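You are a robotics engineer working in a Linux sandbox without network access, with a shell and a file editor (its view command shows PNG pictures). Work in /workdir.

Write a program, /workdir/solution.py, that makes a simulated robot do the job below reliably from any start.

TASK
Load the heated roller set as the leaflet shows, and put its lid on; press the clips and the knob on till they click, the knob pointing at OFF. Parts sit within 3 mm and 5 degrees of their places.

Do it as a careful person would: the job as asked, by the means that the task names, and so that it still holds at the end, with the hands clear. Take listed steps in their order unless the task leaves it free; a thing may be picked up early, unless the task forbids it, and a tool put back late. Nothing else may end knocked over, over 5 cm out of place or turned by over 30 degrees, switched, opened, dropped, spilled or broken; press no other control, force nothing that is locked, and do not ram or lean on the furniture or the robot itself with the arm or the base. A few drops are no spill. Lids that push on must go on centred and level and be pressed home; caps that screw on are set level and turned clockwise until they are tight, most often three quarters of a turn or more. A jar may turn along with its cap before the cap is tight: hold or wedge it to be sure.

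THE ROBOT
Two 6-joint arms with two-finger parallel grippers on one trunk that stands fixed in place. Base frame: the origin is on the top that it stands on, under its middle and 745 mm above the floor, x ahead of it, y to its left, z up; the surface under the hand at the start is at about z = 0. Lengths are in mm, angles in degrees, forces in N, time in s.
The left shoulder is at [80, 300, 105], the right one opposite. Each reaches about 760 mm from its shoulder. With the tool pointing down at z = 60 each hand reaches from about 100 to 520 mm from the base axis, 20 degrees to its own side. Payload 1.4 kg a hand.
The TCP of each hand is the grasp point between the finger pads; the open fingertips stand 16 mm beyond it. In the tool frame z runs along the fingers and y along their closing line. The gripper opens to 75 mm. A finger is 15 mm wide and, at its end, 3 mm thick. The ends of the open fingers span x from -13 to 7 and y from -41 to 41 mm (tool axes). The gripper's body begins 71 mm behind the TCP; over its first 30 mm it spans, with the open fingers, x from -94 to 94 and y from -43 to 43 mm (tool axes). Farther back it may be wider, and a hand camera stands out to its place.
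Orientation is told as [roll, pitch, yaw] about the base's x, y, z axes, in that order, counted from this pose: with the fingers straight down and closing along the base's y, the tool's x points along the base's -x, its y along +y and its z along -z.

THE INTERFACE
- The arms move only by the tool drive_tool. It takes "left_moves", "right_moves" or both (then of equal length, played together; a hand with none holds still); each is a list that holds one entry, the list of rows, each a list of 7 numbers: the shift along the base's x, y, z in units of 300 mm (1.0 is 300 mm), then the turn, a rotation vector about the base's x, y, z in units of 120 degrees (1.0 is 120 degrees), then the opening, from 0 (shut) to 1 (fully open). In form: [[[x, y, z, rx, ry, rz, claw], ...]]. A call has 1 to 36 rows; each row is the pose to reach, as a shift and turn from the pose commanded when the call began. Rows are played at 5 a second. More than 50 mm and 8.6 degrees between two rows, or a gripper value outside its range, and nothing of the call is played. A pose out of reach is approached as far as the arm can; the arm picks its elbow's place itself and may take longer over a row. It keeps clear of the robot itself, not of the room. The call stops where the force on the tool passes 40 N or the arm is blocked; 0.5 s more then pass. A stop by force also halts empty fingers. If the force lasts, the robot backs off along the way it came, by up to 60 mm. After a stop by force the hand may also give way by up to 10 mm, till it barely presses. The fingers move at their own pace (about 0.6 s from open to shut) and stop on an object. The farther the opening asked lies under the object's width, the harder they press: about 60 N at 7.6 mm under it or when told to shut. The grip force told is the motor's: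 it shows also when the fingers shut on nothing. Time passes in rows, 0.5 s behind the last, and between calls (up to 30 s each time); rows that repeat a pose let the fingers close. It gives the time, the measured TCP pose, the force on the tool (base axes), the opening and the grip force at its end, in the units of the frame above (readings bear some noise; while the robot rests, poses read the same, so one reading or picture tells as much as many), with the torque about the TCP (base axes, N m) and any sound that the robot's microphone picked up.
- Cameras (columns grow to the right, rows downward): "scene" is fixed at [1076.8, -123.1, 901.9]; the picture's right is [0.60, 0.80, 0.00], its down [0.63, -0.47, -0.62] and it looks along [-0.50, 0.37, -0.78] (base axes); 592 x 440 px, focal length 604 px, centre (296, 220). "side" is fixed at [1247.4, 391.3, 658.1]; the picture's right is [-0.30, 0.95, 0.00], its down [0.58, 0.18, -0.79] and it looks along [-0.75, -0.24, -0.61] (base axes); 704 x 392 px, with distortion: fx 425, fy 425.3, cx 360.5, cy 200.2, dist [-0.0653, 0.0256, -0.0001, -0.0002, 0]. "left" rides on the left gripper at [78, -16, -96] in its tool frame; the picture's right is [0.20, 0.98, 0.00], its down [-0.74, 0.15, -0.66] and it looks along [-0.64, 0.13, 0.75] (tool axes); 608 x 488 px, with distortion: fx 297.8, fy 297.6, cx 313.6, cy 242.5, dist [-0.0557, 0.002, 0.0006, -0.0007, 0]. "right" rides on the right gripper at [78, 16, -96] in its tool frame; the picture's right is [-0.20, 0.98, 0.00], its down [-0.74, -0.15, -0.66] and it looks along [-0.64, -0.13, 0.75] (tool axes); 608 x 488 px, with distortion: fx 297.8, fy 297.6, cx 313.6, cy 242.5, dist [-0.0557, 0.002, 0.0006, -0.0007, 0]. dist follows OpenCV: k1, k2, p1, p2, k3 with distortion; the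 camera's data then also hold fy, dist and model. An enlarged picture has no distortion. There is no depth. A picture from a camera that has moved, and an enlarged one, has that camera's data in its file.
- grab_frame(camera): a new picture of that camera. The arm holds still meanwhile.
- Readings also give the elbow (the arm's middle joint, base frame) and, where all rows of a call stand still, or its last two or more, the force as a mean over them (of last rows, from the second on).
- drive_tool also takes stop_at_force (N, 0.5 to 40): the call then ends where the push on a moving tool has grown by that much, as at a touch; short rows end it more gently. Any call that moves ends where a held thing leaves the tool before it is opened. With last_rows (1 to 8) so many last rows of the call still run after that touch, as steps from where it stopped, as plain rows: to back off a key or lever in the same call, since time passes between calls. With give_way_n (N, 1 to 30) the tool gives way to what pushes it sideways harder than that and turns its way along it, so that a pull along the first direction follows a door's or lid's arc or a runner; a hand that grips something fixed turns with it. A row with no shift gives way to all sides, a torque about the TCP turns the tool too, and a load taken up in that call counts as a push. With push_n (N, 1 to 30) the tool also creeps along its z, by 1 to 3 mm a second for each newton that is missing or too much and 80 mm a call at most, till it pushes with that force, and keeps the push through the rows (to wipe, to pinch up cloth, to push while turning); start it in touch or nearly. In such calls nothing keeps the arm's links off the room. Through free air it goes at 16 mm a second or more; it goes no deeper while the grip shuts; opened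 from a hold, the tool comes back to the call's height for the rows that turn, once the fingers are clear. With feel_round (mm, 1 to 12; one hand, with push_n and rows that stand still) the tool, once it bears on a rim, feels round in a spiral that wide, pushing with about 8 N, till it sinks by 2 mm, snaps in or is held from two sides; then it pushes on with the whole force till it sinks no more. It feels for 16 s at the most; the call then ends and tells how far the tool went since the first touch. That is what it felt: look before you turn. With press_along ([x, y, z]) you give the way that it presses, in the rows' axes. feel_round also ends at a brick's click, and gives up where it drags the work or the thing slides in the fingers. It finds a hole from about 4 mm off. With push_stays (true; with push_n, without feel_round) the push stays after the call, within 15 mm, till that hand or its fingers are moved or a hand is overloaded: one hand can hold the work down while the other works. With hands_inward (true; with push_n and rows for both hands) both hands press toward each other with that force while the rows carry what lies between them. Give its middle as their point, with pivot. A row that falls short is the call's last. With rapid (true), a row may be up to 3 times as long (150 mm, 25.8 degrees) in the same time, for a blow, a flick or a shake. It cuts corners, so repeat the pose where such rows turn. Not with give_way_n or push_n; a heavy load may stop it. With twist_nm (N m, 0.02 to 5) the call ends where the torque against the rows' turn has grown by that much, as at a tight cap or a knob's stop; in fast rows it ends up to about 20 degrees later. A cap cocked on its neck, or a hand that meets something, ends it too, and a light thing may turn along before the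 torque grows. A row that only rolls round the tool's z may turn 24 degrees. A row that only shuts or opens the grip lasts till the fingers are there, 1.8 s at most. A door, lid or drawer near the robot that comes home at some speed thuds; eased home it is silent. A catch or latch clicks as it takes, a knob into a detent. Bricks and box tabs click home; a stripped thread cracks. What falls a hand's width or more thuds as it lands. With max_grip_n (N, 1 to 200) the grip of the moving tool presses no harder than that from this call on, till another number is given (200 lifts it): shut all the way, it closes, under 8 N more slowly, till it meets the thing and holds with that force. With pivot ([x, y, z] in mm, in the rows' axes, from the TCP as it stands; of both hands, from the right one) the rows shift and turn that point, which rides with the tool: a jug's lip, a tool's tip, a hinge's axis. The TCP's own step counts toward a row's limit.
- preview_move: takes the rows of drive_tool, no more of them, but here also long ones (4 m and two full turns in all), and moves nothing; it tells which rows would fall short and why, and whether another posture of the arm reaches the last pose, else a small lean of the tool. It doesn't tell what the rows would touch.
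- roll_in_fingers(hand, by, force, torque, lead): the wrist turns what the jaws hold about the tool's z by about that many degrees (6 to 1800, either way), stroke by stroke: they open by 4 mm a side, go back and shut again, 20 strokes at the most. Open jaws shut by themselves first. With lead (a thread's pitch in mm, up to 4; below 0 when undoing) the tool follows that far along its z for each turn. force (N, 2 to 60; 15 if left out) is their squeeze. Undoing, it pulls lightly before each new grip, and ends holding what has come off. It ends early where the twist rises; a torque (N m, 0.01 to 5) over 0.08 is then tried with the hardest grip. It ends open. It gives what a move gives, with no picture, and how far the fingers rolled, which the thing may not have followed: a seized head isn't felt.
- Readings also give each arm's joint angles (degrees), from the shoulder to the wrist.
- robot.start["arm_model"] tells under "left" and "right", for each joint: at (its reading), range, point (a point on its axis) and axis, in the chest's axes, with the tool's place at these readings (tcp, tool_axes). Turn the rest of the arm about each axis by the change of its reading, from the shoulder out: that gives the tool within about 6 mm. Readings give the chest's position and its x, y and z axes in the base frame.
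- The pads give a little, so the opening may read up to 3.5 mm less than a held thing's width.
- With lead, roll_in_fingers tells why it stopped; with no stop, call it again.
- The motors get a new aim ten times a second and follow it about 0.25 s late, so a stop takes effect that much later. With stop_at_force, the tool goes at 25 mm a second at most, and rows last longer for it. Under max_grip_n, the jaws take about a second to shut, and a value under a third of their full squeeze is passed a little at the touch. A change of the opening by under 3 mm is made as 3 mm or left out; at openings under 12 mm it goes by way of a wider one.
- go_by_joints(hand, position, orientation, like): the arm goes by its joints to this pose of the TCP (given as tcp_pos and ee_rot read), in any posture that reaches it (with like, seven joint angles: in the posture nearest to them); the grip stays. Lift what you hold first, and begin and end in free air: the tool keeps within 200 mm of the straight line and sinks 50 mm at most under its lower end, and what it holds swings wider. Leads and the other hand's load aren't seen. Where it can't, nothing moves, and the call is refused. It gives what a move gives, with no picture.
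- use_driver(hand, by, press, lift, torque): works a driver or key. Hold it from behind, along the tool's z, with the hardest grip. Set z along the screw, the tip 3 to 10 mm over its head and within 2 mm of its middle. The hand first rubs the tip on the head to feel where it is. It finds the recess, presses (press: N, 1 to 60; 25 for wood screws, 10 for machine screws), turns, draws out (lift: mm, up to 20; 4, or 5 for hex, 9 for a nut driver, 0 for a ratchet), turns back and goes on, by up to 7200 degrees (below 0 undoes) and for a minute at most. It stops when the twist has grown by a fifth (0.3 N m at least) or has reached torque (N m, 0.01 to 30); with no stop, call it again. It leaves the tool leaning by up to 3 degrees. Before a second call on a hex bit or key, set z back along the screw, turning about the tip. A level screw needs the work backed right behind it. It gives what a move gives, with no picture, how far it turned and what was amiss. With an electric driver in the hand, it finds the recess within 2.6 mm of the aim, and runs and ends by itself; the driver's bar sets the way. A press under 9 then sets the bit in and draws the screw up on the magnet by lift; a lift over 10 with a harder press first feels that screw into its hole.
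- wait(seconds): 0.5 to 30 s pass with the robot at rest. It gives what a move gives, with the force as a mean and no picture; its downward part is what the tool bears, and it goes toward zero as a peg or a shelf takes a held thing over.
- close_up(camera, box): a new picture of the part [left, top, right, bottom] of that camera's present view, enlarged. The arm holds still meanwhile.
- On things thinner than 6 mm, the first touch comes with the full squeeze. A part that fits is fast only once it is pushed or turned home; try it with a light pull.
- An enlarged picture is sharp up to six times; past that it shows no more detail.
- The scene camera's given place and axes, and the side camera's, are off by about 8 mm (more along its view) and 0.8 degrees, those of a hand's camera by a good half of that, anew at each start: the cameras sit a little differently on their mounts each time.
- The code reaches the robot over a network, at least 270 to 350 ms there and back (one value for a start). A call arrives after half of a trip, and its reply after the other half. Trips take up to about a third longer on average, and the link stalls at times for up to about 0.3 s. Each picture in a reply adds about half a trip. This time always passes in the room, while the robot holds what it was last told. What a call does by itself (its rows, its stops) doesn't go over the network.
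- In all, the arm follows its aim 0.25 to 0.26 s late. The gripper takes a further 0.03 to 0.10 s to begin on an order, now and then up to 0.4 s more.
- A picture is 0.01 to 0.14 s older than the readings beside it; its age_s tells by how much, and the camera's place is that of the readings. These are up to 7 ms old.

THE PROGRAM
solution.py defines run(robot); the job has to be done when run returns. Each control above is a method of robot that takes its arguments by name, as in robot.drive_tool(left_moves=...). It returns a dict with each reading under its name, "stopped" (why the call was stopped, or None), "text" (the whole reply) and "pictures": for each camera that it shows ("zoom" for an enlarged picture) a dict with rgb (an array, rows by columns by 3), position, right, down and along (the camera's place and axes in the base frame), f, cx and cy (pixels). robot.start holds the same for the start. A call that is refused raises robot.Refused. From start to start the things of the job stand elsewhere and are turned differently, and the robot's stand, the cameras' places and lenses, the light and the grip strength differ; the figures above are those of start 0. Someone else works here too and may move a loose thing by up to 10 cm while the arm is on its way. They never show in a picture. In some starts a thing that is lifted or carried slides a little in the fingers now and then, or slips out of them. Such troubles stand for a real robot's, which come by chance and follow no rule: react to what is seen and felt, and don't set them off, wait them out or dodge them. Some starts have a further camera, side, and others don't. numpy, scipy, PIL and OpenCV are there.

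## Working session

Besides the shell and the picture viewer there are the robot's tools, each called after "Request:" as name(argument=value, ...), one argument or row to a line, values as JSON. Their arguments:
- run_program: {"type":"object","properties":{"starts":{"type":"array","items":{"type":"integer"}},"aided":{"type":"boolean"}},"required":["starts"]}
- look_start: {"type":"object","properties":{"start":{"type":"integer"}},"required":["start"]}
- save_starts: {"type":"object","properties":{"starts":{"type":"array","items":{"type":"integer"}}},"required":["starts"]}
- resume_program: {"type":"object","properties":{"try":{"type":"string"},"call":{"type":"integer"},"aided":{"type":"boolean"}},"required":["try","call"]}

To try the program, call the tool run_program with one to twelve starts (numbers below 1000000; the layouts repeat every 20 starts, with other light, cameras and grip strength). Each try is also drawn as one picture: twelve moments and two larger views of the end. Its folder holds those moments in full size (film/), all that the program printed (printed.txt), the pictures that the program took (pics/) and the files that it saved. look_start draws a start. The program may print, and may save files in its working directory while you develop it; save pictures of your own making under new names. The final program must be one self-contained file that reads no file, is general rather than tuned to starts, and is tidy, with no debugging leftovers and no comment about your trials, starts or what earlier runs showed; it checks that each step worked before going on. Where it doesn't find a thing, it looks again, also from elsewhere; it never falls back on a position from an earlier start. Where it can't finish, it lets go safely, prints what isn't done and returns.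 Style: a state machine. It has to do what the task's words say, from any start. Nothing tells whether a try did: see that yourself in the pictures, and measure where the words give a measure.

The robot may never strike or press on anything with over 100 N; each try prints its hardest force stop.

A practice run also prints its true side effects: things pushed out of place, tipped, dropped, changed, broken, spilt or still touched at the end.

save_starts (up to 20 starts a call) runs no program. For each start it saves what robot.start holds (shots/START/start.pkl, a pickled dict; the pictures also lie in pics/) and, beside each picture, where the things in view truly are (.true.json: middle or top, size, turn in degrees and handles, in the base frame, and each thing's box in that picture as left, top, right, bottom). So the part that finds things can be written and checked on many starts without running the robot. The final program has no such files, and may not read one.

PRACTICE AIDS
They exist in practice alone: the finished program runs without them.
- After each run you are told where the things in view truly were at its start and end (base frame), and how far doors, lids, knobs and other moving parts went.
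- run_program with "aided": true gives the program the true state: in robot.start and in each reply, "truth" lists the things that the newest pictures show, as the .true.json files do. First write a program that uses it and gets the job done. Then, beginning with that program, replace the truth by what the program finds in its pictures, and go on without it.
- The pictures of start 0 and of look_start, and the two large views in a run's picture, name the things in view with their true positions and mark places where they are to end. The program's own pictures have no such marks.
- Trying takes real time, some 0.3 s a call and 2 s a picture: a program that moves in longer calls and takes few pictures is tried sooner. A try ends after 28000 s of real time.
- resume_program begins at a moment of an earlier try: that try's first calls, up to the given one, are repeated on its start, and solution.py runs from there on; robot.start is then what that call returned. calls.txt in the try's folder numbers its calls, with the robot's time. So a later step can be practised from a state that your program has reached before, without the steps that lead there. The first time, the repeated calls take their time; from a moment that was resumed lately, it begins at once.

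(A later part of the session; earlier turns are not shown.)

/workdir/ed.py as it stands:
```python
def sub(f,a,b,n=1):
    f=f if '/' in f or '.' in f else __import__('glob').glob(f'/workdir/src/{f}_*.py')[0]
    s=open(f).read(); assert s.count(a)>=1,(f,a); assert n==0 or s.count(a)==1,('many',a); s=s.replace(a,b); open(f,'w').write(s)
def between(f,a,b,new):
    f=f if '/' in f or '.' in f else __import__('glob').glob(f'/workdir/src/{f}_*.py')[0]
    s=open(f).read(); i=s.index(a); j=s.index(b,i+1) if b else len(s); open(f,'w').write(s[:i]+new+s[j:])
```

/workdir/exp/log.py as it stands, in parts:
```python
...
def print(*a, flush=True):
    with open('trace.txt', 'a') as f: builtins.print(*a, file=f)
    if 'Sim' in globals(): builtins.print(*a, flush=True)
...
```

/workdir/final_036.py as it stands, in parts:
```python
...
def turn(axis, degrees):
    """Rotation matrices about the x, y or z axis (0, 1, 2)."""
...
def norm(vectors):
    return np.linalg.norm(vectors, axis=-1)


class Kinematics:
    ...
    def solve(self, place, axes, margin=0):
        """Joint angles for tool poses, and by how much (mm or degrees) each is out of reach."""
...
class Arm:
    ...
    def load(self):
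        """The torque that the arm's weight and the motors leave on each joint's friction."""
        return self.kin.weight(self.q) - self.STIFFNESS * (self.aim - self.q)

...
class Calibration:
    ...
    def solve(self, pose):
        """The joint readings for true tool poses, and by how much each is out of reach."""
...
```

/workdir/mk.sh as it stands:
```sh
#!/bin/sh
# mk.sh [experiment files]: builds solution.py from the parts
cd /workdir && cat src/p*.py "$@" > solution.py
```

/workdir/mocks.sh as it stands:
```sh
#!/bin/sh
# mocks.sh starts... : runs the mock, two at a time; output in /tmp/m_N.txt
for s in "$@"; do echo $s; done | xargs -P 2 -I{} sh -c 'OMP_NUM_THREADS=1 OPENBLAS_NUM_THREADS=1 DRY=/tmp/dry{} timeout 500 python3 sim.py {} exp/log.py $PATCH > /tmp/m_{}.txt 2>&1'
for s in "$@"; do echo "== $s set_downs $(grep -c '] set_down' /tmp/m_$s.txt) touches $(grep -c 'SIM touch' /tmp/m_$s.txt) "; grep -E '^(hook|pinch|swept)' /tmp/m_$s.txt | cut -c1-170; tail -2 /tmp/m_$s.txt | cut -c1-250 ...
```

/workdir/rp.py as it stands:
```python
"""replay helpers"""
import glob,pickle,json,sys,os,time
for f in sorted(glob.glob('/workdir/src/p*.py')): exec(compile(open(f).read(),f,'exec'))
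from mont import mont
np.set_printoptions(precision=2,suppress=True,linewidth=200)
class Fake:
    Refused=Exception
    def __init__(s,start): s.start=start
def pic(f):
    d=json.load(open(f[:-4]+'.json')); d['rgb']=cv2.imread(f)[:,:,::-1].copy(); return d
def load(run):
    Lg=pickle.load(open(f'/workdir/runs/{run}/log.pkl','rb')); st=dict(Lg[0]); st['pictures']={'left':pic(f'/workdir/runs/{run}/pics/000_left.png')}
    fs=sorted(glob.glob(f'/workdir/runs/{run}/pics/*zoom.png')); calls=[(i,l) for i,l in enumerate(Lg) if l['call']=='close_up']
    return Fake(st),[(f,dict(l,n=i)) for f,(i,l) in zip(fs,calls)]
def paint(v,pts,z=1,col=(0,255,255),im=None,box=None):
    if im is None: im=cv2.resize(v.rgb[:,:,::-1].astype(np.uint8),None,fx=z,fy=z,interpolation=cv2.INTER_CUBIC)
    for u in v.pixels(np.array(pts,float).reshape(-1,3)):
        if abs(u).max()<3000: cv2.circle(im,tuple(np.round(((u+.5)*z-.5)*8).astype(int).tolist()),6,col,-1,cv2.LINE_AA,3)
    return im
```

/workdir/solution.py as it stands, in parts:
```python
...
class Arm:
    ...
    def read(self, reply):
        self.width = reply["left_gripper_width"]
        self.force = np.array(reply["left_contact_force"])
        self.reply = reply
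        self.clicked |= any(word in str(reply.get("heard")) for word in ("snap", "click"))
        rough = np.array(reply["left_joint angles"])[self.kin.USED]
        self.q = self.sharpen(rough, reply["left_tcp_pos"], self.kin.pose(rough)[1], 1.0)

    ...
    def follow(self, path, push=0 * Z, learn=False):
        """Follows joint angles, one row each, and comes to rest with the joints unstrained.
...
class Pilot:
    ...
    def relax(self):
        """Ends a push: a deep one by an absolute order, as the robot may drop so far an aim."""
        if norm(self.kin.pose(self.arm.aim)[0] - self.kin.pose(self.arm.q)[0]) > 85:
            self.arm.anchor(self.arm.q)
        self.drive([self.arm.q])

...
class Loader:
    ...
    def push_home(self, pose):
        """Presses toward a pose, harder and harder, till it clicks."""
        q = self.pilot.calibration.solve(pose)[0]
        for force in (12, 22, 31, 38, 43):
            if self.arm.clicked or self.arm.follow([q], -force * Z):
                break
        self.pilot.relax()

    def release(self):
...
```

Request:
run_program(
  starts=[124,16,1,2,3,5,7,11],
  aided=true,
)

```text
start 124: the program ran to its end; ended at 381 s after 201 calls; force stops 0; side effects: none; picture: runs/038_start124/film.png
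truly, at the start (base frame, mm): roller heater middle [553.0, 117.0, 53.0], turned -178.0 degrees; large roller middle [343.0, 249.0, 40.0], turned -178.0 degrees; large roller middle [280.0, 180.0, 40.0], turned -178.0 degrees; large roller middle [216.0, 112.0, 40.0], turned -178.0 degrees; roller lid middle [827.0, 167.0, 57.0], turned -88.0 degrees; large roller middle [351.0, 51.0, 40.0], turned -178.0 degrees; medium roller middle [277.0, 246.0, 40.0], turned -178.0 degrees; medium roller middle [214.0, 178.0, 40.0], turned -178.0 degrees; medium roller middle [348.0, 117.0, 40.0], turned -178.0 degrees; medium roller middle [285.0, 48.0, 40.0], turned -178.0 degrees; small roller middle [211.0, 244.0, 40.0], turned -178.0 degrees; small roller middle [346.0, 183.0, 40.0], turned -178.0 degrees; small roller middle [282.0, 114.0, 40.0], turned -178.0 degrees; small roller middle [219.0, 46.0, 40.0], turned -178.0 degrees; roller clip middle [668.0, 266.0, 27.0], turned -173.0 degrees; roller clip middle [608.0, 264.0, 27.0], turned 174.0 degrees
truly, at the end (base frame, mm): roller heater middle [553.0, 117.0, 53.0], turned -178.0 degrees; large roller middle [343.0, 249.0, 40.0], turned -178.0 degrees; large roller middle [280.0, 180.0, 40.0], turned -178.0 degrees; large roller middle [216.0, 112.0, 40.0], turned -178.0 degrees; roller lid middle [827.0, 167.0, 57.0], turned -88.0 degrees; large roller middle [351.0, 51.0, 40.0], turned -178.0 degrees; medium roller middle [277.0, 246.0, 40.0], turned -178.0 degrees; medium roller middle [214.0, 178.0, 40.0], turned -178.0 degrees; medium roller middle [348.0, 117.0, 40.0], turned -178.0 degrees; medium roller middle [285.0, 48.0, 40.0], turned -178.0 degrees; small roller middle [211.0, 244.0, 40.0],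 turned -178.0 degrees; small roller middle [346.0, 183.0, 40.0], turned -178.0 degrees; small roller middle [282.0, 114.0, 40.0], turned -178.0 degrees; small roller middle [219.0, 46.0, 40.0], turned -178.0 degrees; roller clip middle [434.0, 142.0, 69.0], turned -178.0 degrees; roller clip middle [435.0, 108.0, 69.0], turned -178.0 degrees
t 380.8 troubles ['left 0']

start 16: the program ran to its end; ended at 407 s after 214 calls; force stops 0; side effects: none; picture: runs/038_start16/film.png
truly, at the start (base frame, mm): roller heater middle [550.0, 142.0, 53.0], turned 180.0 degrees; large roller middle [345.0, 282.0, 40.0], turned -180.0 degrees; large roller middle [279.0, 216.0, 40.0], turned 180.0 degrees; large roller middle [213.0, 150.0, 40.0], turned 180.0 degrees; roller lid middle [825.0, 182.0, 57.0], turned -90.0 degrees; large roller middle [345.0, 84.0, 40.0], turned 180.0 degrees; medium roller middle [279.0, 282.0, 40.0], turned -180.0 degrees; medium roller middle [213.0, 216.0, 40.0], turned 180.0 degrees; medium roller middle [345.0, 150.0, 40.0], turned 180.0 degrees; medium roller middle [279.0, 84.0, 40.0], turned 180.0 degrees; small roller middle [213.0, 282.0, 40.0], turned -180.0 degrees; small roller middle [345.0, 216.0, 40.0], turned 180.0 degrees; small roller middle [279.0, 150.0, 40.0], turned 180.0 degrees; small roller middle [213.0, 84.0, 40.0], turned 180.0 degrees; roller clip middle [670.0, 287.0, 27.0], turned -175.0 degrees; roller clip middle [610.0, 287.0, 27.0], turned 172.0 degrees
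truly, at the end (base frame, mm): roller heater middle [550.0, 142.0, 53.0], turned -180.0 degrees; large roller middle [345.0, 282.0, 40.0], turned -180.0 degrees; large roller middle [279.0, 216.0, 40.0], turned 180.0 degrees; large roller middle [213.0, 150.0, 40.0], turned 180.0 degrees; roller lid middle [825.0, 182.0, 57.0], turned -90.0 degrees; large roller middle [345.0, 84.0, 40.0], turned 180.0 degrees; medium roller middle [279.0, 282.0, 40.0], turned -180.0 degrees; medium roller middle [213.0, 216.0, 40.0], turned 180.0 degrees; medium roller middle [345.0, 150.0, 40.0], turned 180.0 degrees; medium roller middle [279.0, 84.0, 40.0], turned 180.0 degrees; small roller middle [213.0, 282.0, 40.0], turned -180.0 degrees; small roller middle [345.0, 216.0, 40.0], turned 180.0 degrees; small roller middle [279.0, 150.0, 40.0], turned 180.0 degrees; small roller middle [213.0, 84.0, 40.0], turned 180.0 degrees; roller clip middle [432.0, 172.0, 69.0], turned -180.0 degrees; roller clip middle [432.0, 104.0, 69.0], turned 180.0 degrees
t 406.9 troubles ['the clip is not where it was', 'the clip is out of reach', 'left 0']

start 1: the program ran to its end; ended at 395 s after 216 calls; force stops 0; side effects: none; picture: runs/038_start1/film.png
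truly, at the start (base frame, mm): roller heater middle [553.0, 137.0, 53.0], turned 180.0 degrees; large roller middle [349.0, 278.0, 40.0], turned 180.0 degrees; large roller middle [283.0, 213.0, 40.0], turned 180.0 degrees; large roller middle [216.0, 147.0, 40.0], turned 180.0 degrees; roller lid middle [829.0, 175.0, 57.0], turned -90.0 degrees; large roller middle [348.0, 80.0, 40.0], turned 180.0 degrees; medium roller middle [283.0, 279.0, 40.0], turned 180.0 degrees; medium roller middle [217.0, 213.0, 40.0], turned 180.0 degrees; medium roller middle [348.0, 146.0, 40.0], turned 180.0 degrees; medium roller middle [282.0, 81.0, 40.0], turned 180.0 degrees; small roller middle [217.0, 279.0, 40.0], turned 180.0 degrees; small roller middle [349.0, 212.0, 40.0], turned 180.0 degrees; small roller middle [282.0, 147.0, 40.0], turned 180.0 degrees; small roller middle [216.0, 81.0, 40.0], turned 180.0 degrees; roller clip middle [674.0, 281.0, 27.0], turned -175.0 degrees; roller clip middle [614.0, 281.0, 27.0], turned 172.0 degrees
truly, at the end (base frame, mm): roller heater middle [553.0, 106.0, 53.0], turned -179.0 degrees; large roller middle [349.0, 278.0, 40.0], turned 180.0 degrees; large roller middle [283.0, 213.0, 40.0], turned 180.0 degrees; large roller middle [216.0, 147.0, 40.0], turned 180.0 degrees; roller lid middle [829.0, 175.0, 57.0], turned -90.0 degrees; large roller middle [348.0, 80.0, 40.0], turned 180.0 degrees; medium roller middle [283.0, 279.0, 40.0], turned 180.0 degrees; medium roller middle [217.0, 213.0, 40.0], turned 180.0 degrees; medium roller middle [348.0, 146.0, 40.0], turned 180.0 degrees; medium roller middle [282.0, 81.0, 40.0], turned 180.0 degrees; small roller middle [217.0, 279.0, 40.0], turned 180.0 degrees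; small roller middle [349.0, 212.0, 40.0], turned 180.0 degrees; small roller middle [282.0, 147.0, 40.0], turned 180.0 degrees; small roller middle [216.0, 81.0, 40.0], turned 180.0 degrees; roller clip middle [435.0, 134.0, 69.0], turned -180.0 degrees; roller clip middle [435.0, 100.0, 69.0], turned -178.0 degrees
t 394.7 troubles ['the heater is not where it was', 'left 0']

start 2: the program ran to its end; ended at 365 s after 194 calls; force stops 0; side effects: none; picture: runs/038_start2/film.png
truly, at the start (base frame, mm): roller heater middle [548.0, 119.0, 53.0], turned 180.0 degrees; large roller middle [343.0, 260.0, 40.0], turned 180.0 degrees; large roller middle [277.0, 194.0, 40.0], turned 180.0 degrees; large roller middle [211.0, 129.0, 40.0], turned 180.0 degrees; roller lid middle [823.0, 159.0, 57.0], turned -90.0 degrees; large roller middle [343.0, 62.0, 40.0], turned 180.0 degrees; medium roller middle [277.0, 260.0, 40.0], turned 180.0 degrees; medium roller middle [211.0, 195.0, 40.0], turned 180.0 degrees; medium roller middle [343.0, 128.0, 40.0], turned 180.0 degrees; medium roller middle [277.0, 62.0, 40.0], turned 180.0 degrees; small roller middle [211.0, 261.0, 40.0], turned 180.0 degrees; small roller middle [343.0, 194.0, 40.0], turned 180.0 degrees; small roller middle [277.0, 128.0, 40.0], turned 180.0 degrees; small roller middle [211.0, 63.0, 40.0], turned 180.0 degrees; roller clip middle [668.0, 264.0, 27.0], turned -175.0 degrees; roller clip middle [608.0, 264.0, 27.0], turned 172.0 degrees
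truly, at the end (base frame, mm): roller heater middle [548.0, 120.0, 53.0], turned 180.0 degrees; large roller middle [343.0, 260.0, 40.0], turned 180.0 degrees; large roller middle [277.0, 194.0, 40.0], turned 180.0 degrees; large roller middle [211.0, 129.0, 40.0], turned 180.0 degrees; roller lid middle [823.0, 159.0, 57.0], turned -90.0 degrees; large roller middle [343.0, 62.0, 40.0], turned 180.0 degrees; medium roller middle [277.0, 260.0, 40.0], turned 180.0 degrees; medium roller middle [211.0, 195.0, 40.0], turned 180.0 degrees; medium roller middle [343.0, 128.0, 40.0], turned 180.0 degrees; medium roller middle [277.0, 62.0, 40.0], turned 180.0 degrees; small roller middle [211.0, 261.0, 40.0], turned 180.0 degrees; small roller middle [343.0, 194.0, 40.0], turned 180.0 degrees; small roller middle [277.0, 128.0, 40.0], turned 180.0 degrees; small roller middle [211.0, 63.0, 40.0], turned 180.0 degrees; roller clip middle [430.0, 150.0, 69.0], turned 180.0 degrees; roller clip middle [430.0, 116.0, 69.0], turned -180.0 degrees
t 364.6 troubles ['left 0']

start 3: the program ran to its end; ended at 345 s after 192 calls; force stops 0; side effects: none; picture: runs/038_start3/film.png
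truly, at the start (base frame, mm): roller heater middle [549.0, 124.0, 53.0], turned -179.0 degrees; large roller middle [342.0, 260.0, 40.0], turned -179.0 degrees; large roller middle [277.0, 193.0, 40.0], turned -179.0 degrees; large roller middle [212.0, 126.0, 40.0], turned -179.0 degrees; roller lid middle [823.0, 168.0, 57.0], turned -89.0 degrees; large roller middle [345.0, 62.0, 40.0], turned -179.0 degrees; medium roller middle [276.0, 259.0, 40.0], turned -179.0 degrees; medium roller middle [211.0, 192.0, 40.0], turned -179.0 degrees; medium roller middle [344.0, 128.0, 40.0], turned -179.0 degrees; medium roller middle [279.0, 61.0, 40.0], turned -179.0 degrees; small roller middle [210.0, 258.0, 40.0], turned -179.0 degrees; small roller middle [343.0, 194.0, 40.0], turned -179.0 degrees; small roller middle [278.0, 127.0, 40.0], turned -179.0 degrees; small roller middle [213.0, 60.0, 40.0], turned -179.0 degrees; roller clip middle [666.0, 271.0, 27.0], turned -174.0 degrees; roller clip middle [606.0, 270.0, 27.0], turned 173.0 degrees
truly, at the end (base frame, mm): roller heater middle [549.0, 124.0, 53.0], turned -179.0 degrees; large roller middle [342.0, 260.0, 40.0], turned -179.0 degrees; large roller middle [277.0, 193.0, 40.0], turned -179.0 degrees; large roller middle [212.0, 126.0, 40.0], turned -179.0 degrees; roller lid middle [823.0, 168.0, 57.0], turned -89.0 degrees; large roller middle [345.0, 62.0, 40.0], turned -179.0 degrees; medium roller middle [276.0, 259.0, 40.0], turned -179.0 degrees; medium roller middle [211.0, 192.0, 40.0], turned -179.0 degrees; medium roller middle [344.0, 128.0, 40.0], turned -179.0 degrees; medium roller middle [279.0, 61.0, 40.0], turned -179.0 degrees; small roller middle [210.0, 258.0, 40.0],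 turned -179.0 degrees; small roller middle [343.0, 194.0, 40.0], turned -179.0 degrees; small roller middle [278.0, 127.0, 40.0], turned -179.0 degrees; small roller middle [213.0, 60.0, 40.0], turned -179.0 degrees; roller clip middle [430.0, 152.0, 69.0], turned -179.0 degrees; roller clip middle [431.0, 118.0, 69.0], turned -180.0 degrees
t 345.0 troubles ['left 0']

start 5: the program ran to its end; ended at 349 s after 197 calls; force stops 0; side effects: none; picture: runs/038_start5/film.png
truly, at the start (base frame, mm): roller heater middle [544.0, 125.0, 53.0], turned 179.0 degrees; large roller middle [341.0, 268.0, 40.0], turned 179.0 degrees; large roller middle [274.0, 203.0, 40.0], turned 179.0 degrees; large roller middle [208.0, 138.0, 40.0], turned 179.0 degrees; roller lid middle [820.0, 162.0, 57.0], turned -91.0 degrees; large roller middle [339.0, 70.0, 40.0], turned 179.0 degrees; medium roller middle [275.0, 269.0, 40.0], turned 179.0 degrees; medium roller middle [208.0, 204.0, 40.0], turned 179.0 degrees; medium roller middle [339.0, 136.0, 40.0], turned 179.0 degrees; medium roller middle [273.0, 71.0, 40.0], turned 179.0 degrees; small roller middle [209.0, 270.0, 40.0], turned 179.0 degrees; small roller middle [340.0, 202.0, 40.0], turned 179.0 degrees; small roller middle [274.0, 137.0, 40.0], turned 179.0 degrees; small roller middle [207.0, 72.0, 40.0], turned 179.0 degrees; roller clip middle [666.0, 269.0, 27.0], turned -176.0 degrees; roller clip middle [606.0, 269.0, 27.0], turned 171.0 degrees
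truly, at the end (base frame, mm): roller heater middle [544.0, 125.0, 53.0], turned 179.0 degrees; large roller middle [341.0, 268.0, 40.0], turned 179.0 degrees; large roller middle [274.0, 203.0, 40.0], turned 179.0 degrees; large roller middle [208.0, 138.0, 40.0], turned 179.0 degrees; roller lid middle [820.0, 162.0, 57.0], turned -91.0 degrees; large roller middle [339.0, 70.0, 40.0], turned 179.0 degrees; medium roller middle [275.0, 269.0, 40.0], turned 179.0 degrees; medium roller middle [208.0, 204.0, 40.0], turned 179.0 degrees; medium roller middle [339.0, 136.0, 40.0], turned 179.0 degrees; medium roller middle [273.0, 71.0, 40.0], turned 179.0 degrees; small roller middle [209.0, 270.0, 40.0], turned 179.0 degrees; small roller middle [340.0, 202.0, 40.0], turned 179.0 degrees; small roller middle [274.0, 137.0, 40.0], turned 179.0 degrees; small roller middle [207.0, 72.0, 40.0], turned 179.0 degrees; roller clip middle [427.0, 157.0, 69.0], turned 179.0 degrees; roller clip middle [426.0, 123.0, 69.0], turned 180.0 degrees
t 348.7 troubles ['left 0']

start 7: the program ran to its end; ended at 419 s after 229 calls; force stops 0; side effects: none; picture: runs/038_start7/film.png
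truly, at the start (base frame, mm): roller heater middle [551.0, 112.0, 53.0], turned 180.0 degrees; large roller middle [347.0, 253.0, 40.0], turned 180.0 degrees; large roller middle [280.0, 187.0, 40.0], turned 180.0 degrees; large roller middle [214.0, 121.0, 40.0], turned 180.0 degrees; roller lid middle [826.0, 151.0, 57.0], turned -90.0 degrees; large roller middle [346.0, 55.0, 40.0], turned 180.0 degrees; medium roller middle [281.0, 253.0, 40.0], turned 180.0 degrees; medium roller middle [214.0, 187.0, 40.0], turned 180.0 degrees; medium roller middle [346.0, 121.0, 40.0], turned 180.0 degrees; medium roller middle [280.0, 55.0, 40.0], turned 180.0 degrees; small roller middle [215.0, 253.0, 40.0], turned 180.0 degrees; small roller middle [346.0, 187.0, 40.0], turned 180.0 degrees; small roller middle [280.0, 121.0, 40.0], turned 180.0 degrees; small roller middle [214.0, 55.0, 40.0], turned 180.0 degrees; roller clip middle [672.0, 257.0, 27.0], turned -175.0 degrees; roller clip middle [612.0, 257.0, 27.0], turned 172.0 degrees
truly, at the end (base frame, mm): roller heater middle [551.0, 112.0, 53.0], turned 180.0 degrees; large roller middle [347.0, 253.0, 40.0], turned 180.0 degrees; large roller middle [280.0, 187.0, 40.0], turned 180.0 degrees; large roller middle [214.0, 121.0, 40.0], turned 180.0 degrees; roller lid middle [826.0, 151.0, 57.0], turned -90.0 degrees; large roller middle [346.0, 55.0, 40.0], turned 180.0 degrees; medium roller middle [281.0, 253.0, 40.0], turned 180.0 degrees; medium roller middle [214.0, 187.0, 40.0], turned 180.0 degrees; medium roller middle [346.0, 121.0, 40.0], turned 180.0 degrees; medium roller middle [280.0, 55.0, 40.0], turned 180.0 degrees; small roller middle [215.0, 253.0, 40.0], turned 180.0 degrees;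 small roller middle [346.0, 187.0, 40.0], turned 180.0 degrees; small roller middle [280.0, 121.0, 40.0], turned 180.0 degrees; small roller middle [214.0, 55.0, 40.0], turned 180.0 degrees; roller clip middle [433.0, 142.0, 69.0], turned 179.0 degrees; roller clip middle [433.0, 108.0, 69.0], turned 179.0 degrees
t 418.4 troubles ['left 0']

start 11: the program ran to its end; ended at 353 s after 196 calls; force stops 0; side effects: none; picture: runs/038_start11/film.png
truly, at the start (base frame, mm): roller heater middle [552.0, 132.0, 53.0], turned 178.0 degrees; large roller middle [351.0, 277.0, 40.0], turned 178.0 degrees; large roller middle [283.0, 213.0, 40.0], turned 178.0 degrees; large roller middle [215.0, 149.0, 40.0], turned 178.0 degrees; roller lid middle [828.0, 164.0, 57.0], turned -92.0 degrees; large roller middle [345.0, 79.0, 40.0], turned 178.0 degrees; medium roller middle [285.0, 279.0, 40.0], turned 178.0 degrees; medium roller middle [217.0, 215.0, 40.0], turned 178.0 degrees; medium roller middle [347.0, 145.0, 40.0], turned 178.0 degrees; medium roller middle [279.0, 81.0, 40.0], turned 178.0 degrees; small roller middle [219.0, 280.0, 40.0], turned 178.0 degrees; small roller middle [349.0, 211.0, 40.0], turned 178.0 degrees; small roller middle [281.0, 147.0, 40.0], turned 178.0 degrees; small roller middle [213.0, 83.0, 40.0], turned 178.0 degrees; roller clip middle [676.0, 273.0, 27.0], turned -177.0 degrees; roller clip middle [616.0, 275.0, 27.0], turned 170.0 degrees
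truly, at the end (base frame, mm): roller heater middle [552.0, 132.0, 53.0], turned 178.0 degrees; large roller middle [351.0, 277.0, 40.0], turned 178.0 degrees; large roller middle [283.0, 213.0, 40.0], turned 178.0 degrees; large roller middle [215.0, 149.0, 40.0], turned 178.0 degrees; roller lid middle [828.0, 164.0, 57.0], turned -92.0 degrees; large roller middle [345.0, 79.0, 40.0], turned 178.0 degrees; medium roller middle [285.0, 279.0, 40.0], turned 178.0 degrees; medium roller middle [217.0, 215.0, 40.0], turned 178.0 degrees; medium roller middle [347.0, 145.0, 40.0], turned 178.0 degrees; medium roller middle [279.0, 81.0, 40.0], turned 178.0 degrees; small roller middle [219.0, 280.0, 40.0], turned 178.0 degrees; small roller middle [349.0, 211.0, 40.0], turned 178.0 degrees; small roller middle [281.0, 147.0, 40.0], turned 178.0 degrees; small roller middle [213.0, 83.0, 40.0], turned 178.0 degrees; roller clip middle [435.0, 165.0, 69.0], turned 179.0 degrees; roller clip middle [434.0, 131.0, 69.0], turned 178.0 degrees
t 352.5 troubles ['things are not where they were', 'left 0']
```

```bash
cd /workdir; for s in 124 16 1 2 3 5 7 11; do echo "== $s"; grep "PH push 38\|PH push 43\|PH relax\|STOPPED" runs/038_start$s/trace.txt | sed 's/array//g' | cut -c1-170; done
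```

```text
== 124
STOPPED 54 stopped in row 5 (left hand): the arm was blocked; the commanded pose is now the measured one
PH push 38 far 0 True 54 drive t111.0 [432.5, 33.3, 93.5] F[-0.4, -0.3, 3.2] heard: snap / stopped in row 5 (left hand): the arm was blocked; the commanded pose is now
PH relax [('drive', ([-0.6, -0.5, -2.2]), 3.9)]
PH push 38 far 105 True 90 drive t177.2 [428.1, 69.9, 82.5] F[-3.5, 2.9, 29.2] 
PH push 43 far 132 True 91 drive t179.7 [431.7, 68.0, 93.9] F[6.6, -2.8, 9.9] 
PH relax [('go_by', ([ 0.2, -1.3, -2.5]), 1.2), ('drive', ([ 0.4, -1.2, -2.1]), 0.4)]
PH push 38 far 101 True 128 drive t247.1 [428.6, 103.0, 82.9] F[-0.6, 1.4, 30.7] 
PH relax [('go_by', ([-0.2,  0.2, -2.4]), 4.2), ('drive', ([ 0.5,  0.3, -1.4]), 0.4)]
PH relax [('drive', ([-1. ,  0.8, -2.1]), 1.5)]
PH push 38 far 94 True 191 drive t362.5 [427.4, 182.7, 66.1] F[3.3, -1.8, 30.9] 
PH push 43 far 107 True 192 drive t364.4 [427.4, 182.7, 65.3] F[2.5, 0.1, 34.7] 
PH relax [('go_by', ([-0.2, -0.5, -2.8]), 5.1), ('drive', ([ 0.2,  0. , -1.7]), -0.9)]
== 16
PH push 38 far 98 True 58 drive t122.0 [426.5, 76.2, 80.6] F[-2.3, 0.4, 30.6] 
PH relax [('go_by', ([-0.7, -1.3, -2.4]), 3.4), ('drive', ([-0.4, -1.1, -1.8]), 0.1)]
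PH relax [('drive', ([-0.1,  0.5, -2.2]), 1.1)]
PH push 38 far 90 True 139 drive t275.0 [426.1, 142.7, 81.3] F[1.8, -0.7, 34.0] 
PH push 43 far 102 True 140 drive t276.9 [426.1, 143.1, 80.9] F[1.0, -0.2, 38.2] 
PH relax [('go_by', ([ 0.3,  0.3, -1.6]), 3.0), ('drive', ([ 0.4,  0.4, -1.2]), -0.3)]
PH push 38 far 86 True 179 drive t344.6 [426.1, 175.8, 81.5] F[-3.6, 0.4, 31.2] 
PH relax [('go_by', ([-0.2,  0.8, -2. ]), 0.7), ('drive', ([ 0. ,  1. , -1.5]), 0.7)]
PH push 38 far 86 True 204 drive t389.3 [431.2, 215.5, 64.6] F[3.2, -1.2, 33.5] 
PH push 43 far 97 True 205 drive t391.1 [431.2, 215.5, 64.1] F[1.0, -0.6, 36.3] 
PH relax [('go_by', ([-0.1,  1. , -4.1]), 2.6), ('drive', ([ 0.2,  1.3, -3.6]), -1.8)]
== 1
STOPPED 62 stopped in row 5 (left hand): the arm was blocked; the commanded pose is now the measured one
PH push 38 far 0 True 62 drive t119.2 [432.2, 32.1, 90.3] F[2.5, -1.6, 4.1] stopped in row 5 (left hand): the arm was blocked; the commanded pose is now the measured 
PH relax [('drive', ([-0.4, -2.2, -1.9]), 1.2)]
PH relax [('drive', ([ 0.1,  1. , -2. ]), 1.9)]
PH push 38 far 98 True 139 drive t257.9 [430.2, 101.7, 81.9] F[-1.5, 1.8, 31.2] 
STOPPED 140 stopped in row 5 (left hand): the arm was blocked; the commanded pose is now the measured one
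PH push 43 far 0 True 140 drive t260.1 [433.3, 100.5, 91.0] F[0.2, -2.1, 3.5] stopped in row 5 (left hand): the arm was blocked; the commanded pose is now the measured 
PH relax [('drive', ([-0.3, -0.7, -1.9]), 0.5)]
PH push 38 far 95 True 181 drive t332.9 [430.6, 136.1, 81.9] F[-2.3, -0.1, 30.3] 
PH relax [('go_by', ([ 0.2, -0.5, -2.1]), 0.9), ('drive', ([ 0. , -0.9, -1.3]), -0.2)]
PH push 38 far 92 True 206 drive t376.4 [431.5, 178.3, 65.7] F[-1.9, 1.0, 31.1] 
PH push 43 far 105 True 207 drive t378.3 [430.9, 176.8, 65.1] F[-0.7, 0.8, 36.4] 
PH relax [('go_by', ([-0.5, -0.7, -2.9]), 4.1), ('drive', ([-0.3, -0.5, -2.6]), -2.2)]
== 2
PH push 38 far 104 True 51 drive t103.4 [423.7, 50.3, 81.6] F[-0.9, 1.0, 31.3] 
PH push 43 far 128 True 52 drive t105.8 [426.0, 49.1, 91.4] F[3.0, -1.3, 7.9] 
PH relax [('go_by', ([-0.2, -0.3, -1.4]), 0.9), ('drive', ([ 0.1,  0.1, -1.2]), 0.0)]
PH push 38 far 99 True 88 drive t170.6 [425.8, 83.9, 83.2] F[-4.2, 3.3, 28.0] 
PH relax [('go_by', ([-0.4,  0.2, -2.7]), 2.9), ('drive', ([-0.4,  0.2, -1.9]), -0.5)]
PH push 38 far 94 True 122 drive t232.0 [425.9, 118.1, 82.9] F[-1.5, 0.6, 30.7] 
STOPPED 123 stopped in row 5 (left hand): the arm was blocked; the commanded pose is now the measured one
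PH push 43 far 0 True 123 drive t234.3 [428.2, 116.6, 92.3] F[-0.5, -0.2, 4.3] stopped in row 5 (left hand): the arm was blocked; the commanded pose is now the measured 
PH relax [('drive', ([-0.6,  0.1, -1.7]), 1.7)]
PH push 38 far 91 True 160 drive t302.2 [425.5, 151.8, 83.5] F[-0.3, 0.4, 30.5] 
PH relax [('go_by', ([-0.2, -0.7, -2.1]), 4.6), ('drive', ([-0.1, -0.7, -1.3]), -0.1)]
PH relax [('drive', ([-0.3,  0.4, -3. ]), 0.5)]
== 3
STOPPED 49 stopped in row 5 (left hand): the arm was blocked; the commanded pose is now the measured one
PH push 38 far 0 True 49 drive t94.4 [431.3, 49.3, 89.7] F[0.6, -0.1, 4.2] stopped in row 5 (left hand): the arm was blocked; the commanded pose is now the measured 
PH relax [('drive', ([ 0. , -0.3, -2.1]), 0.1)]
PH push 38 far 102 True 88 drive t162.2 [431.7, 85.2, 84.9] F[-2.2, 0.6, 32.1] 
PH relax [('go_by', ([-0.2, -0.3, -2.3]), 2.6), ('drive', ([-0.2, -0.5, -1.3]), 1.0)]
PH push 38 far 95 True 125 drive t226.9 [428.3, 119.3, 83.1] F[0.9, -0.6, 32.1] 
STOPPED 126 stopped in row 5 (left hand): the arm was blocked; the commanded pose is now the measured one
PH push 43 far 0 True 126 drive t229.1 [431.1, 117.5, 91.6] F[0.5, -0.3, 3.9] stopped in row 5 (left hand): the arm was blocked; the commanded pose is now the measured 
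PH relax [('drive', ([-0.5, -1.8, -2.3]), 1.5)]
PH push 38 far 91 True 160 drive t288.5 [427.1, 152.6, 81.7] F[-5.8, 1.9, 30.7] 
PH relax [('go_by', ([-0.3, -0.2, -2.1]), 3.9), ('drive', ([ 0.1, -0.4, -1.4]), -0.5)]
PH relax [('drive', ([-0.2,  0.3, -2.3]), 0.6)]
== 5
PH relax [('drive', ([-0.3, -0.6, -2.1]), 0.0)]
PH push 38 far 98 True 87 drive t157.8 [421.8, 90.9, 82.4] F[-2.6, 2.1, 29.8] 
STOPPED 88 stopped in row 5 (left hand): the arm was blocked; the commanded pose is now the measured one
PH push 43 far 0 True 88 drive t160.0 [424.8, 89.1, 91.9] F[0.8, -0.5, 4.6] stopped in row 5 (left hand): the arm was blocked; the commanded pose is now the measured 
PH relax [('drive', ([-0.1,  0.4, -2. ]), 3.4)]
PH push 38 far 94 True 128 drive t229.3 [422.6, 124.2, 82.3] F[-4.6, 3.1, 28.8] 
PH relax [('go_by', ([-0.6,  1.2, -2.9]), 3.6), ('drive', ([ 0. ,  1.4, -2.2]), -0.2)]
PH push 38 far 93 True 161 drive t286.1 [425.0, 158.1, 84.5] F[-3.2, 0.5, 29.8] 
STOPPED 162 stopped in row 5 (left hand): the arm was blocked; the commanded pose is now the measured one
PH push 43 far 0 True 162 drive t288.3 [428.8, 156.5, 93.2] F[0.7, 0.0, 3.6] stopped in row 5 (left hand): the arm was blocked; the commanded pose is now the measured 
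PH relax [('drive', ([ 0.6,  0.6, -2.1]), 0.3)]
PH push 38 far 83 True 189 drive t334.3 [420.5, 205.2, 66.0] F[-1.8, 1.0, 30.8] 
PH relax [('drive', ([-0.4, -0.6, -4.2]), 1.5)]
== 7
PH relax [('go_by', ([-0.7, -1. , -2.8]), 5.5), ('drive', ([-0.4, -1.3, -1.6]), 1.4)]
PH push 38 far 111 True 109 drive t204.3 [425.0, 62.8, 83.7] F[-3.0, 1.6, 28.5] 
STOPPED 110 stopped in row 5 (left hand): the arm was blocked; the commanded pose is now the measured one
PH push 43 far 0 True 110 drive t206.4 [429.7, 61.5, 96.6] F[1.4, -1.3, 5.9] stopped in row 5 (left hand): the arm was blocked; the commanded pose is now the measured 
PH relax [('drive', ([-0.2, -0.5, -1.7]), 6.4)]
PH push 38 far 106 True 147 drive t272.3 [424.5, 98.1, 82.0] F[-0.4, 0.0, 29.7] heard: snap
PH relax [('go_by', ([-0.8, -0.9, -3.3]), 5.3), ('drive', ([-0.4, -0.8, -1.8]), 2.4)]
PH push 38 far 102 True 190 drive t348.4 [426.6, 133.7, 84.5] F[0.8, -0.7, 30.0] 
PH push 43 far 116 True 191 drive t350.3 [426.0, 132.9, 83.5] F[-0.5, 0.8, 34.5] 
PH relax [('go_by', ([-0.6, -1.2, -2.6]), 5.2), ('drive', ([ 0.1, -0.1, -1. ]), 0.2)]
PH push 38 far 98 True 220 drive t402.4 [428.2, 180.7, 64.3] F[1.3, -1.5, 27.5] heard: snap
PH relax [('go_by', ([-0.2,  0.7, -5.4]), 5.1), ('drive', ([ 0. ,  0.6, -4. ]), -2.1)]
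== 11
PH relax [('drive', ([-0.6, -0.7, -1.7]), 1.6)]
PH push 38 far 93 True 88 drive t164.4 [430.0, 104.5, 81.0] F[-5.1, 2.4, 28.8] 
STOPPED 89 stopped in row 5 (left hand): the arm was blocked; the commanded pose is now the measured one
PH push 43 far 0 True 89 drive t166.7 [432.4, 102.5, 88.6] F[-0.9, -0.7, 3.5] stopped in row 5 (left hand): the arm was blocked; the commanded pose is now the measured 
PH relax [('drive', ([ 0.3,  0.4, -2.4]), 1.6)]
PH push 38 far 90 True 126 drive t230.5 [429.6, 136.9, 82.9] F[-0.1, -1.0, 33.4] 
PH relax [('go_by', ([-0.1,  0. , -1.9]), 2.9), ('drive', ([ 0.2, -0.3, -1.3]), -0.1)]
PH push 38 far 87 True 161 drive t292.4 [429.4, 169.2, 81.6] F[-0.5, 0.5, 32.2] 
PH push 43 far 99 True 162 drive t294.2 [429.4, 170.2, 81.3] F[0.0, -0.4, 38.2] 
PH relax [('go_by', ([ 0.1, -1.2, -2.2]), 3.7), ('drive', ([ 0.3, -1.4, -1.7]), -0.3)]
PH push 38 far 86 True 187 drive t336.9 [433.3, 209.9, 64.0] F[2.4, 0.1, 35.5] 
PH relax [('go_by', ([-0.5, -0.9, -1.7]), 1.7), ('drive', ([-0.3, -0.6, -1.2]), -4.0)]
```

```bash
cd /workdir && cat > /tmp/q5.py <<'E'
import pickle, re, numpy as np, runpy, sys
np.set_printoptions(precision=1, suppress=True, linewidth=200)
G = runpy.run_path('/workdir/final_036.py')
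from scipy.spatial.transform import Rotation
rows=[]
for s in (124,16,1,2,3,5,7,11):
    log = pickle.load(open(f'/workdir/runs/038_start{s}/log.pkl','rb'))
    kin = G['Kinematics'](log[0]); turn=G['turn']
    p=R=None; cmd={}
    for i,l in enumerate(log):
        if l['call']=='go_by_joints':
            p=np.array(l['args']['position']); R=Rotation.from_euler('xyz',l['args']['orientation'],degrees=True).as_matrix()@turn(1,180).T
        elif l['call']=='drive_tool' and p is not None:
            r=np.array(l['args']['left_moves'][0][-1]); p=p+300*r[:3]; R=Rotation.from_rotvec(120*r[3:6],degrees=True).as_matrix()@R
            cmd[i]=(p.copy(),R.copy())
            if l['stopped']: p=None
    first=None
    for line in open(f'/workdir/runs/038_start{s}/trace.txt'):
        m=re.match(r'PH push (\d+) far (\d+) (\w+) (\d+)',line)
        if line.startswith('PH begin'): first=None; name=line.split()[2]
        if not m: continue
        f,far,cl,i=int(m[1]),int(m[2]),m[3],int(m[4])
        if cl=='True' and first is None: first=f; print(s,name,'clicked at',f,'F %.1f'%log[i]['left_contact_force'][2], 'blocked'*bool(log[i]['stopped']))
        if f>=38 and i in cmd:
            c=kin.solve(*cmd[i])[0]; q=np.array(log[i-1]['left_joint angles'])[kin.USED]
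            rows.append((bool(log[i]['stopped']) or log[i]['left_contact_force'][2]<15, s,i,f,c-q, np.linalg.norm(cmd[i][0]-log[i-1]['left_tcp_pos']), log[i]['left_contact_force'][2]))
for r in sorted(rows,key=lambda r:abs(r[4][1])): print('BLOCK' if r[0] else 'ok   ',r[1:4],r[4],'%.0f'%r[5],r[6])
E
python3 /tmp/q5.py
```

```text
124 clip clicked at 38 F 3.2 blocked
124 clip clicked at 31 F 27.4 
124 clip clicked at 31 F 24.9 
124 clip clicked at 31 F 24.7 
124 knob clicked at 31 F 26.0 
16 clip clicked at 31 F 26.8 
16 clip clicked at 22 F 20.5 
16 clip clicked at 22 F 20.1 
16 clip clicked at 31 F 27.0 
16 knob clicked at 22 F 18.0 
1 clip clicked at 22 F 16.6 
1 clip clicked at 31 F 23.4 
1 clip clicked at 31 F 22.7 
1 clip clicked at 31 F 24.7 
1 knob clicked at 31 F 24.1 
2 clip clicked at 22 F 20.5 
2 clip clicked at 31 F 24.9 
2 clip clicked at 31 F 27.3 
2 clip clicked at 12 F 10.5 
2 knob clicked at 31 F 25.5 
3 clip clicked at 31 F 23.7 
3 clip clicked at 22 F 17.1 
3 clip clicked at 31 F 27.0 
3 clip clicked at 31 F 27.6 
3 knob clicked at 31 F 24.6 
5 clip clicked at 31 F 24.3 
5 clip clicked at 22 F 17.1 
5 clip clicked at 22 F 16.7 
5 clip clicked at 22 F 17.4 
5 knob clicked at 12 F 11.9 
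7 clip clicked at 22 F 18.7 
7 clip clicked at 22 F 18.0 
7 clip clicked at 38 F 29.7 
7 clip clicked at 31 F 22.4 
7 knob clicked at 38 F 27.5 
11 clip clicked at 31 F 24.4 
11 clip clicked at 31 F 26.5 
11 clip clicked at 31 F 25.3 
11 clip clicked at 31 F 27.6 
11 knob clicked at 22 F 18.7 
ok    (7, 220, 38) [ 0.2  8.5  6.4  5.3 -1.9  0.9] 99 27.5
ok    (3, 160, 38) [-0.   8.7  7.3  1.1  0.1  0.1] 94 30.7
ok    (16, 204, 38) [-0.   8.7  6.3 -0.1 -0.7 -0.3] 86 33.5
ok    (5, 189, 38) [-0.1  8.7  5.7  0.8  0.3 -0.3] 84 30.8
ok    (11, 187, 38) [ 0.   8.9  6.  -0.3 -0.7 -0. ] 87 35.5
ok    (124, 191, 38) [-0.   9.   6.4  4.1 -0.   0.3] 98 30.9
ok    (1, 206, 38) [-0.1  9.   6.   2.6 -0.7  0.1] 94 31.1
ok    (2, 160, 38) [-0.   9.   6.3  2.2  0.9 -0.1] 93 30.5
ok    (5, 161, 38) [ 0.2  9.1  6.2  3.2  1.4 -0.2] 94 29.8
ok    (16, 179, 38) [0.  9.2 6.  0.1 0.5 0.1] 88 31.2
ok    (7, 190, 38) [ 0.   9.3  6.2  6.8 -0.5 -0.1] 105 30.0
ok    (11, 126, 38) [ 0.1  9.3  6.1 -0.4  0.5  0.1] 91 33.4
ok    (5, 87, 38) [-0.1  9.3  7.3  1.7  1.1 -0.2] 103 29.8
ok    (2, 122, 38) [-0.   9.3  6.8  1.6  1.1 -0.1] 98 30.7
ok    (11, 161, 38) [ 0.2  9.3  6.  -0.1  0.3  0.2] 89 32.2
ok    (5, 128, 38) [ 0.1  9.4  6.1  2.7  1.3 -0.1] 96 28.8
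ok    (16, 139, 38) [-0.1  9.5  6.  -0.   0.5  0.1] 91 34.0
ok    (7, 147, 38) [-0.1  9.5  6.5  6.5 -0.5 -0.1] 109 29.7
ok    (1, 181, 38) [-0.   9.6  5.9  3.   0.5  0.1] 96 30.3
ok    (3, 125, 38) [-0.1  9.7  6.1  2.2 -0.   0. ] 97 32.1
ok    (124, 192, 43) [-0.1  9.7  7.2  4.6 -0.   0.3] 107 34.7
ok    (124, 128, 38) [ 0.1  9.8  6.3  4.4  1.4 -0.3] 104 30.7
ok    (1, 139, 38) [-0.   9.9  5.9  2.9  0.4 -0. ] 99 31.2
ok    (16, 205, 43) [-0.   9.9  7.1 -0.1 -0.8 -0.3] 98 36.3
ok    (124, 90, 38) [-0.  10.   7.2  3.7  1.7 -0.3] 111 29.2
ok    (11, 88, 38) [ 0.  10.   5.6  0.2  0.3  0.2] 96 28.8
ok    (2, 88, 38) [ 0.  10.1  5.9  2.3  1.3 -0.1] 100 28.0
ok    (3, 88, 38) [-0.  10.3  6.5  2.   0.1  0.2] 105 32.1
ok    (1, 207, 43) [-0.  10.3  6.9  2.8 -0.7  0. ] 106 36.4
ok    (7, 191, 43) [ 0.  10.3  7.1  7.8 -0.5  0.1] 117 34.5
BLOCK (5, 162, 43) [ 0.2 10.4  7.   3.4  1.6 -0.5] 106 3.6
ok    (7, 109, 38) [ 0.  10.4  6.2  6.9 -0.4 -0.2] 115 28.5
ok    (11, 162, 43) [-0.1 10.4  6.9 -0.1  0.2  0.1] 99 38.2
BLOCK (3, 49, 38) [-0.1 10.5  5.8  2.3  0.3  0.1] 105 4.2
ok    (16, 58, 38) [-0.  10.5  5.9 -0.   0.7  0.1] 101 30.6
BLOCK (2, 123, 43) [-0.  10.7  6.9  2.6  1.2 -0.1] 108 4.3
ok    (16, 140, 43) [-0.1 10.7  6.9 -0.   0.5  0.1] 102 38.2
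ok    (2, 51, 38) [-0.1 10.8  6.   1.9  1.5 -0. ] 108 31.3
BLOCK (3, 126, 43) [-0.1 10.8  6.9  2.4  0.1  0.6] 108 3.9
BLOCK (124, 54, 38) [-0.  10.8  6.   4.3  1.8 -0.3] 114 3.2
BLOCK (11, 89, 43) [ 0.1 11.   6.5  0.   0.4  0.4] 106 3.5
BLOCK (1, 62, 38) [-0.1 11.1  5.8  2.3  1.   0.2] 112 4.1
BLOCK (1, 140, 43) [-0.  11.2  6.7  3.1  0.6  0.1] 112 3.5
BLOCK (5, 88, 43) [-0.  11.3  6.6  3.3  1.4 -0.2] 112 4.6
BLOCK (7, 110, 43) [ 0.  11.5  7.   7.9 -0.4 -0.1] 127 5.9
BLOCK (124, 91, 43) [-0.1 11.6  6.6  5.3  2.  -0.2] 120 9.9
BLOCK (2, 52, 43) [-0.1 11.7  6.9  2.   1.7 -0.1] 119 7.9
```

```bash
cd /workdir && python3 - <<'E'
from ed import *
sub('p7','''        """Presses toward a pose, harder and harder, till it clicks."""
        q = self.pilot.calibration.solve(pose)[0]
        for force in (12, 22, 31, 38, 43):
            if self.arm.clicked or self.arm.follow([q], -force * Z):
                break
        self.pilot.relax()
''','''        """Presses toward a pose, harder and harder, till it clicks. A hard push counts as a block."""
        q = self.pilot.calibration.solve(pose)[0]
        for force in (12, 22, 31, 38, 45):
            if self.arm.clicked:
                break
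            stopped = self.arm.follow([q], -force * Z)
            if stopped and "blocked" not in stopped:
                break
        self.pilot.relax()
''')
sub('p7','"""Presses toward a pose, harder and harder, till it clicks. A hard push counts as a block."""','"""Presses toward a pose, harder and harder and also against a block, till it clicks."""')
E
./mocks.sh 0 3 2>&1 | tail -8 | cut -c1-200; ./mk.sh; awk 'length>100' solution.py | wc -l; python3 -m pyflakes solution.py 2>&1 | head; python3 -c "import ast;ast.parse(open('solution.py').read())"; diff final_036.py solution.py
```

```text
== 3 set_downs 3 touches 2 
pinch [274.5  40.    9.5] [  4.1  74.2  22.7  17.7  62.3 -11.1] lack 131.6
hook [-39.1  92.5   0. ]
pinch [244.1 126.3   9.5] [ 2.1 65.7 40.9  1.1 84.8 -1.5] lack 0.0
pinch [244.  126.5   9.4] [ 2.1 65.8 40.9  1.1 84.8 -1.5] lack 0.0
pinch [244.3 126.4   9.2] [ 2.1 66.  40.5  1.2 84.8 -1.5] lack 0.0
t 867.85 troubles ['left 0']
sim time 868 pics 141 calls 463 cpu 82
0
python3.13: No module named pyflakes
1426a1427,1432
>         self.relax()
> 
>     def relax(self):
>         """Ends a push: a deep one by an absolute order, as the robot may drop so far an aim."""
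>         if norm(self.kin.pose(self.arm.aim)[0] - self.kin.pose(self.arm.q)[0]) > 85:
>             self.arm.anchor(self.arm.q)
2152,2155c2158,2164
<         """Presses toward a pose, harder and harder and rocking at last, till it clicks."""
<         for force, rock in ((12, 0), (22, 0), (31, 0), (38, 0), (38, 2), (38, -2), (43, 0)):
<             q = self.pilot.calibration.solve(pose @ Pose(axes=turn(1, rock)))[0]
<             if self.arm.clicked or self.arm.follow([q], -force * Z):
---
>         """Presses toward a pose, harder and harder and also against a block, till it clicks."""
>         q = self.pilot.calibration.solve(pose)[0]
>         for force in (12, 22, 31, 38, 45):
>             if self.arm.clicked:
>                 break
>             stopped = self.arm.follow([q], -force * Z)
>             if stopped and "blocked" not in stopped:
2157c2166
<         self.pilot.drive([self.arm.q])
---
>         self.pilot.relax()
2210a2220
>             self.mind_heater(view)
```

```bash
cd /workdir && cat mocks.sh; grep -h "troubles" /tmp/m_[0-3].txt /tmp/mock_[0-3].txt 2>/dev/null | cut -c1-160; grep -n "environ" sim.py | cut -c1-170
```

```text
#!/bin/sh
# mocks.sh starts... : runs the mock, two at a time; output in /tmp/m_N.txt
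for s in "$@"; do echo $s; done | xargs -P 2 -I{} sh -c 'OMP_NUM_THREADS=1 OPENBLAS_NUM_THREADS=1 DRY=/tmp/dry{} timeout 500 python3 sim.py {} exp/log.py $PATCH > /tmp/m_{}.txt 2>&1'
for s in "$@"; do echo "== $s set_downs $(grep -c '] set_down' /tmp/m_$s.txt) touches $(grep -c 'SIM touch' /tmp/m_$s.txt) "; grep -E '^(hook|pinch|swept)' /tmp/m_$s.txt | cut -c1-170; tail -2 /tmp/m_$s.txt | cut -c1-250; done
t 842.6000000000001 troubles ['left 0']
t 203.0 troubles ['left 0']
t 835.6500000000002 troubles ['left 0']
t 867.85 troubles ['left 0']
4:DRY=os.environ.get('DRY','/tmp/dry')
14:        s.parts=[]; s.H.place[0]+=float(os.environ.get('DX',0)); s.C.x[33]=s.H.place[0]
21:        if os.environ.get('FALL'):
22:            k,x,y,a=map(int,os.environ['FALL'].split(',')); s.parts[k].move_to(Pose([x,y,MAT],turn(2,a))@s.parts[k].on_its_side)
23:        if os.environ.get('HFALL'):
24:            k,x,y,a=map(int,os.environ['HFALL'].split(',')); s.parts[k].move_to(s.H@Pose([x,y,MAT],turn(2,a))@s.parts[k].on_its_side)
25:        if os.environ.get('CFALL'):
26:            k,x,y,a,st=map(int,os.environ['CFALL'].split(',')); s.parts[12+k].move_to(s.H@Pose([x,y,MAT],turn(2,a))@FallenClip.STANCES[st])
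27:        if os.environ.get('HMOVE'):
28:            d=np.array([*map(float,os.environ['HMOVE'].split(',')),0]); s.H.place=s.H.place+d; s.C.x[33:35]+=d[:2]
29:        if os.environ.get('PMOVE'):
30:            k,x,y=map(int,os.environ['PMOVE'].split(',')); s.parts[k].place=s.parts[k].place+[x,y,0]
31:        if os.environ.get('CLIP'): s.parts[12].place=s.H.world([-72,118,MAT])
144:        if a and os.environ.get('SKIP'): print('      lid error before look (heater frame)',self.heater.local(a[0].place)-sim.H.local(sim.parts[-1].place))
147:    if os.environ.get('SKIP'):
148:        n=int(os.environ['SKIP']); _init=Loader.calibrate
```

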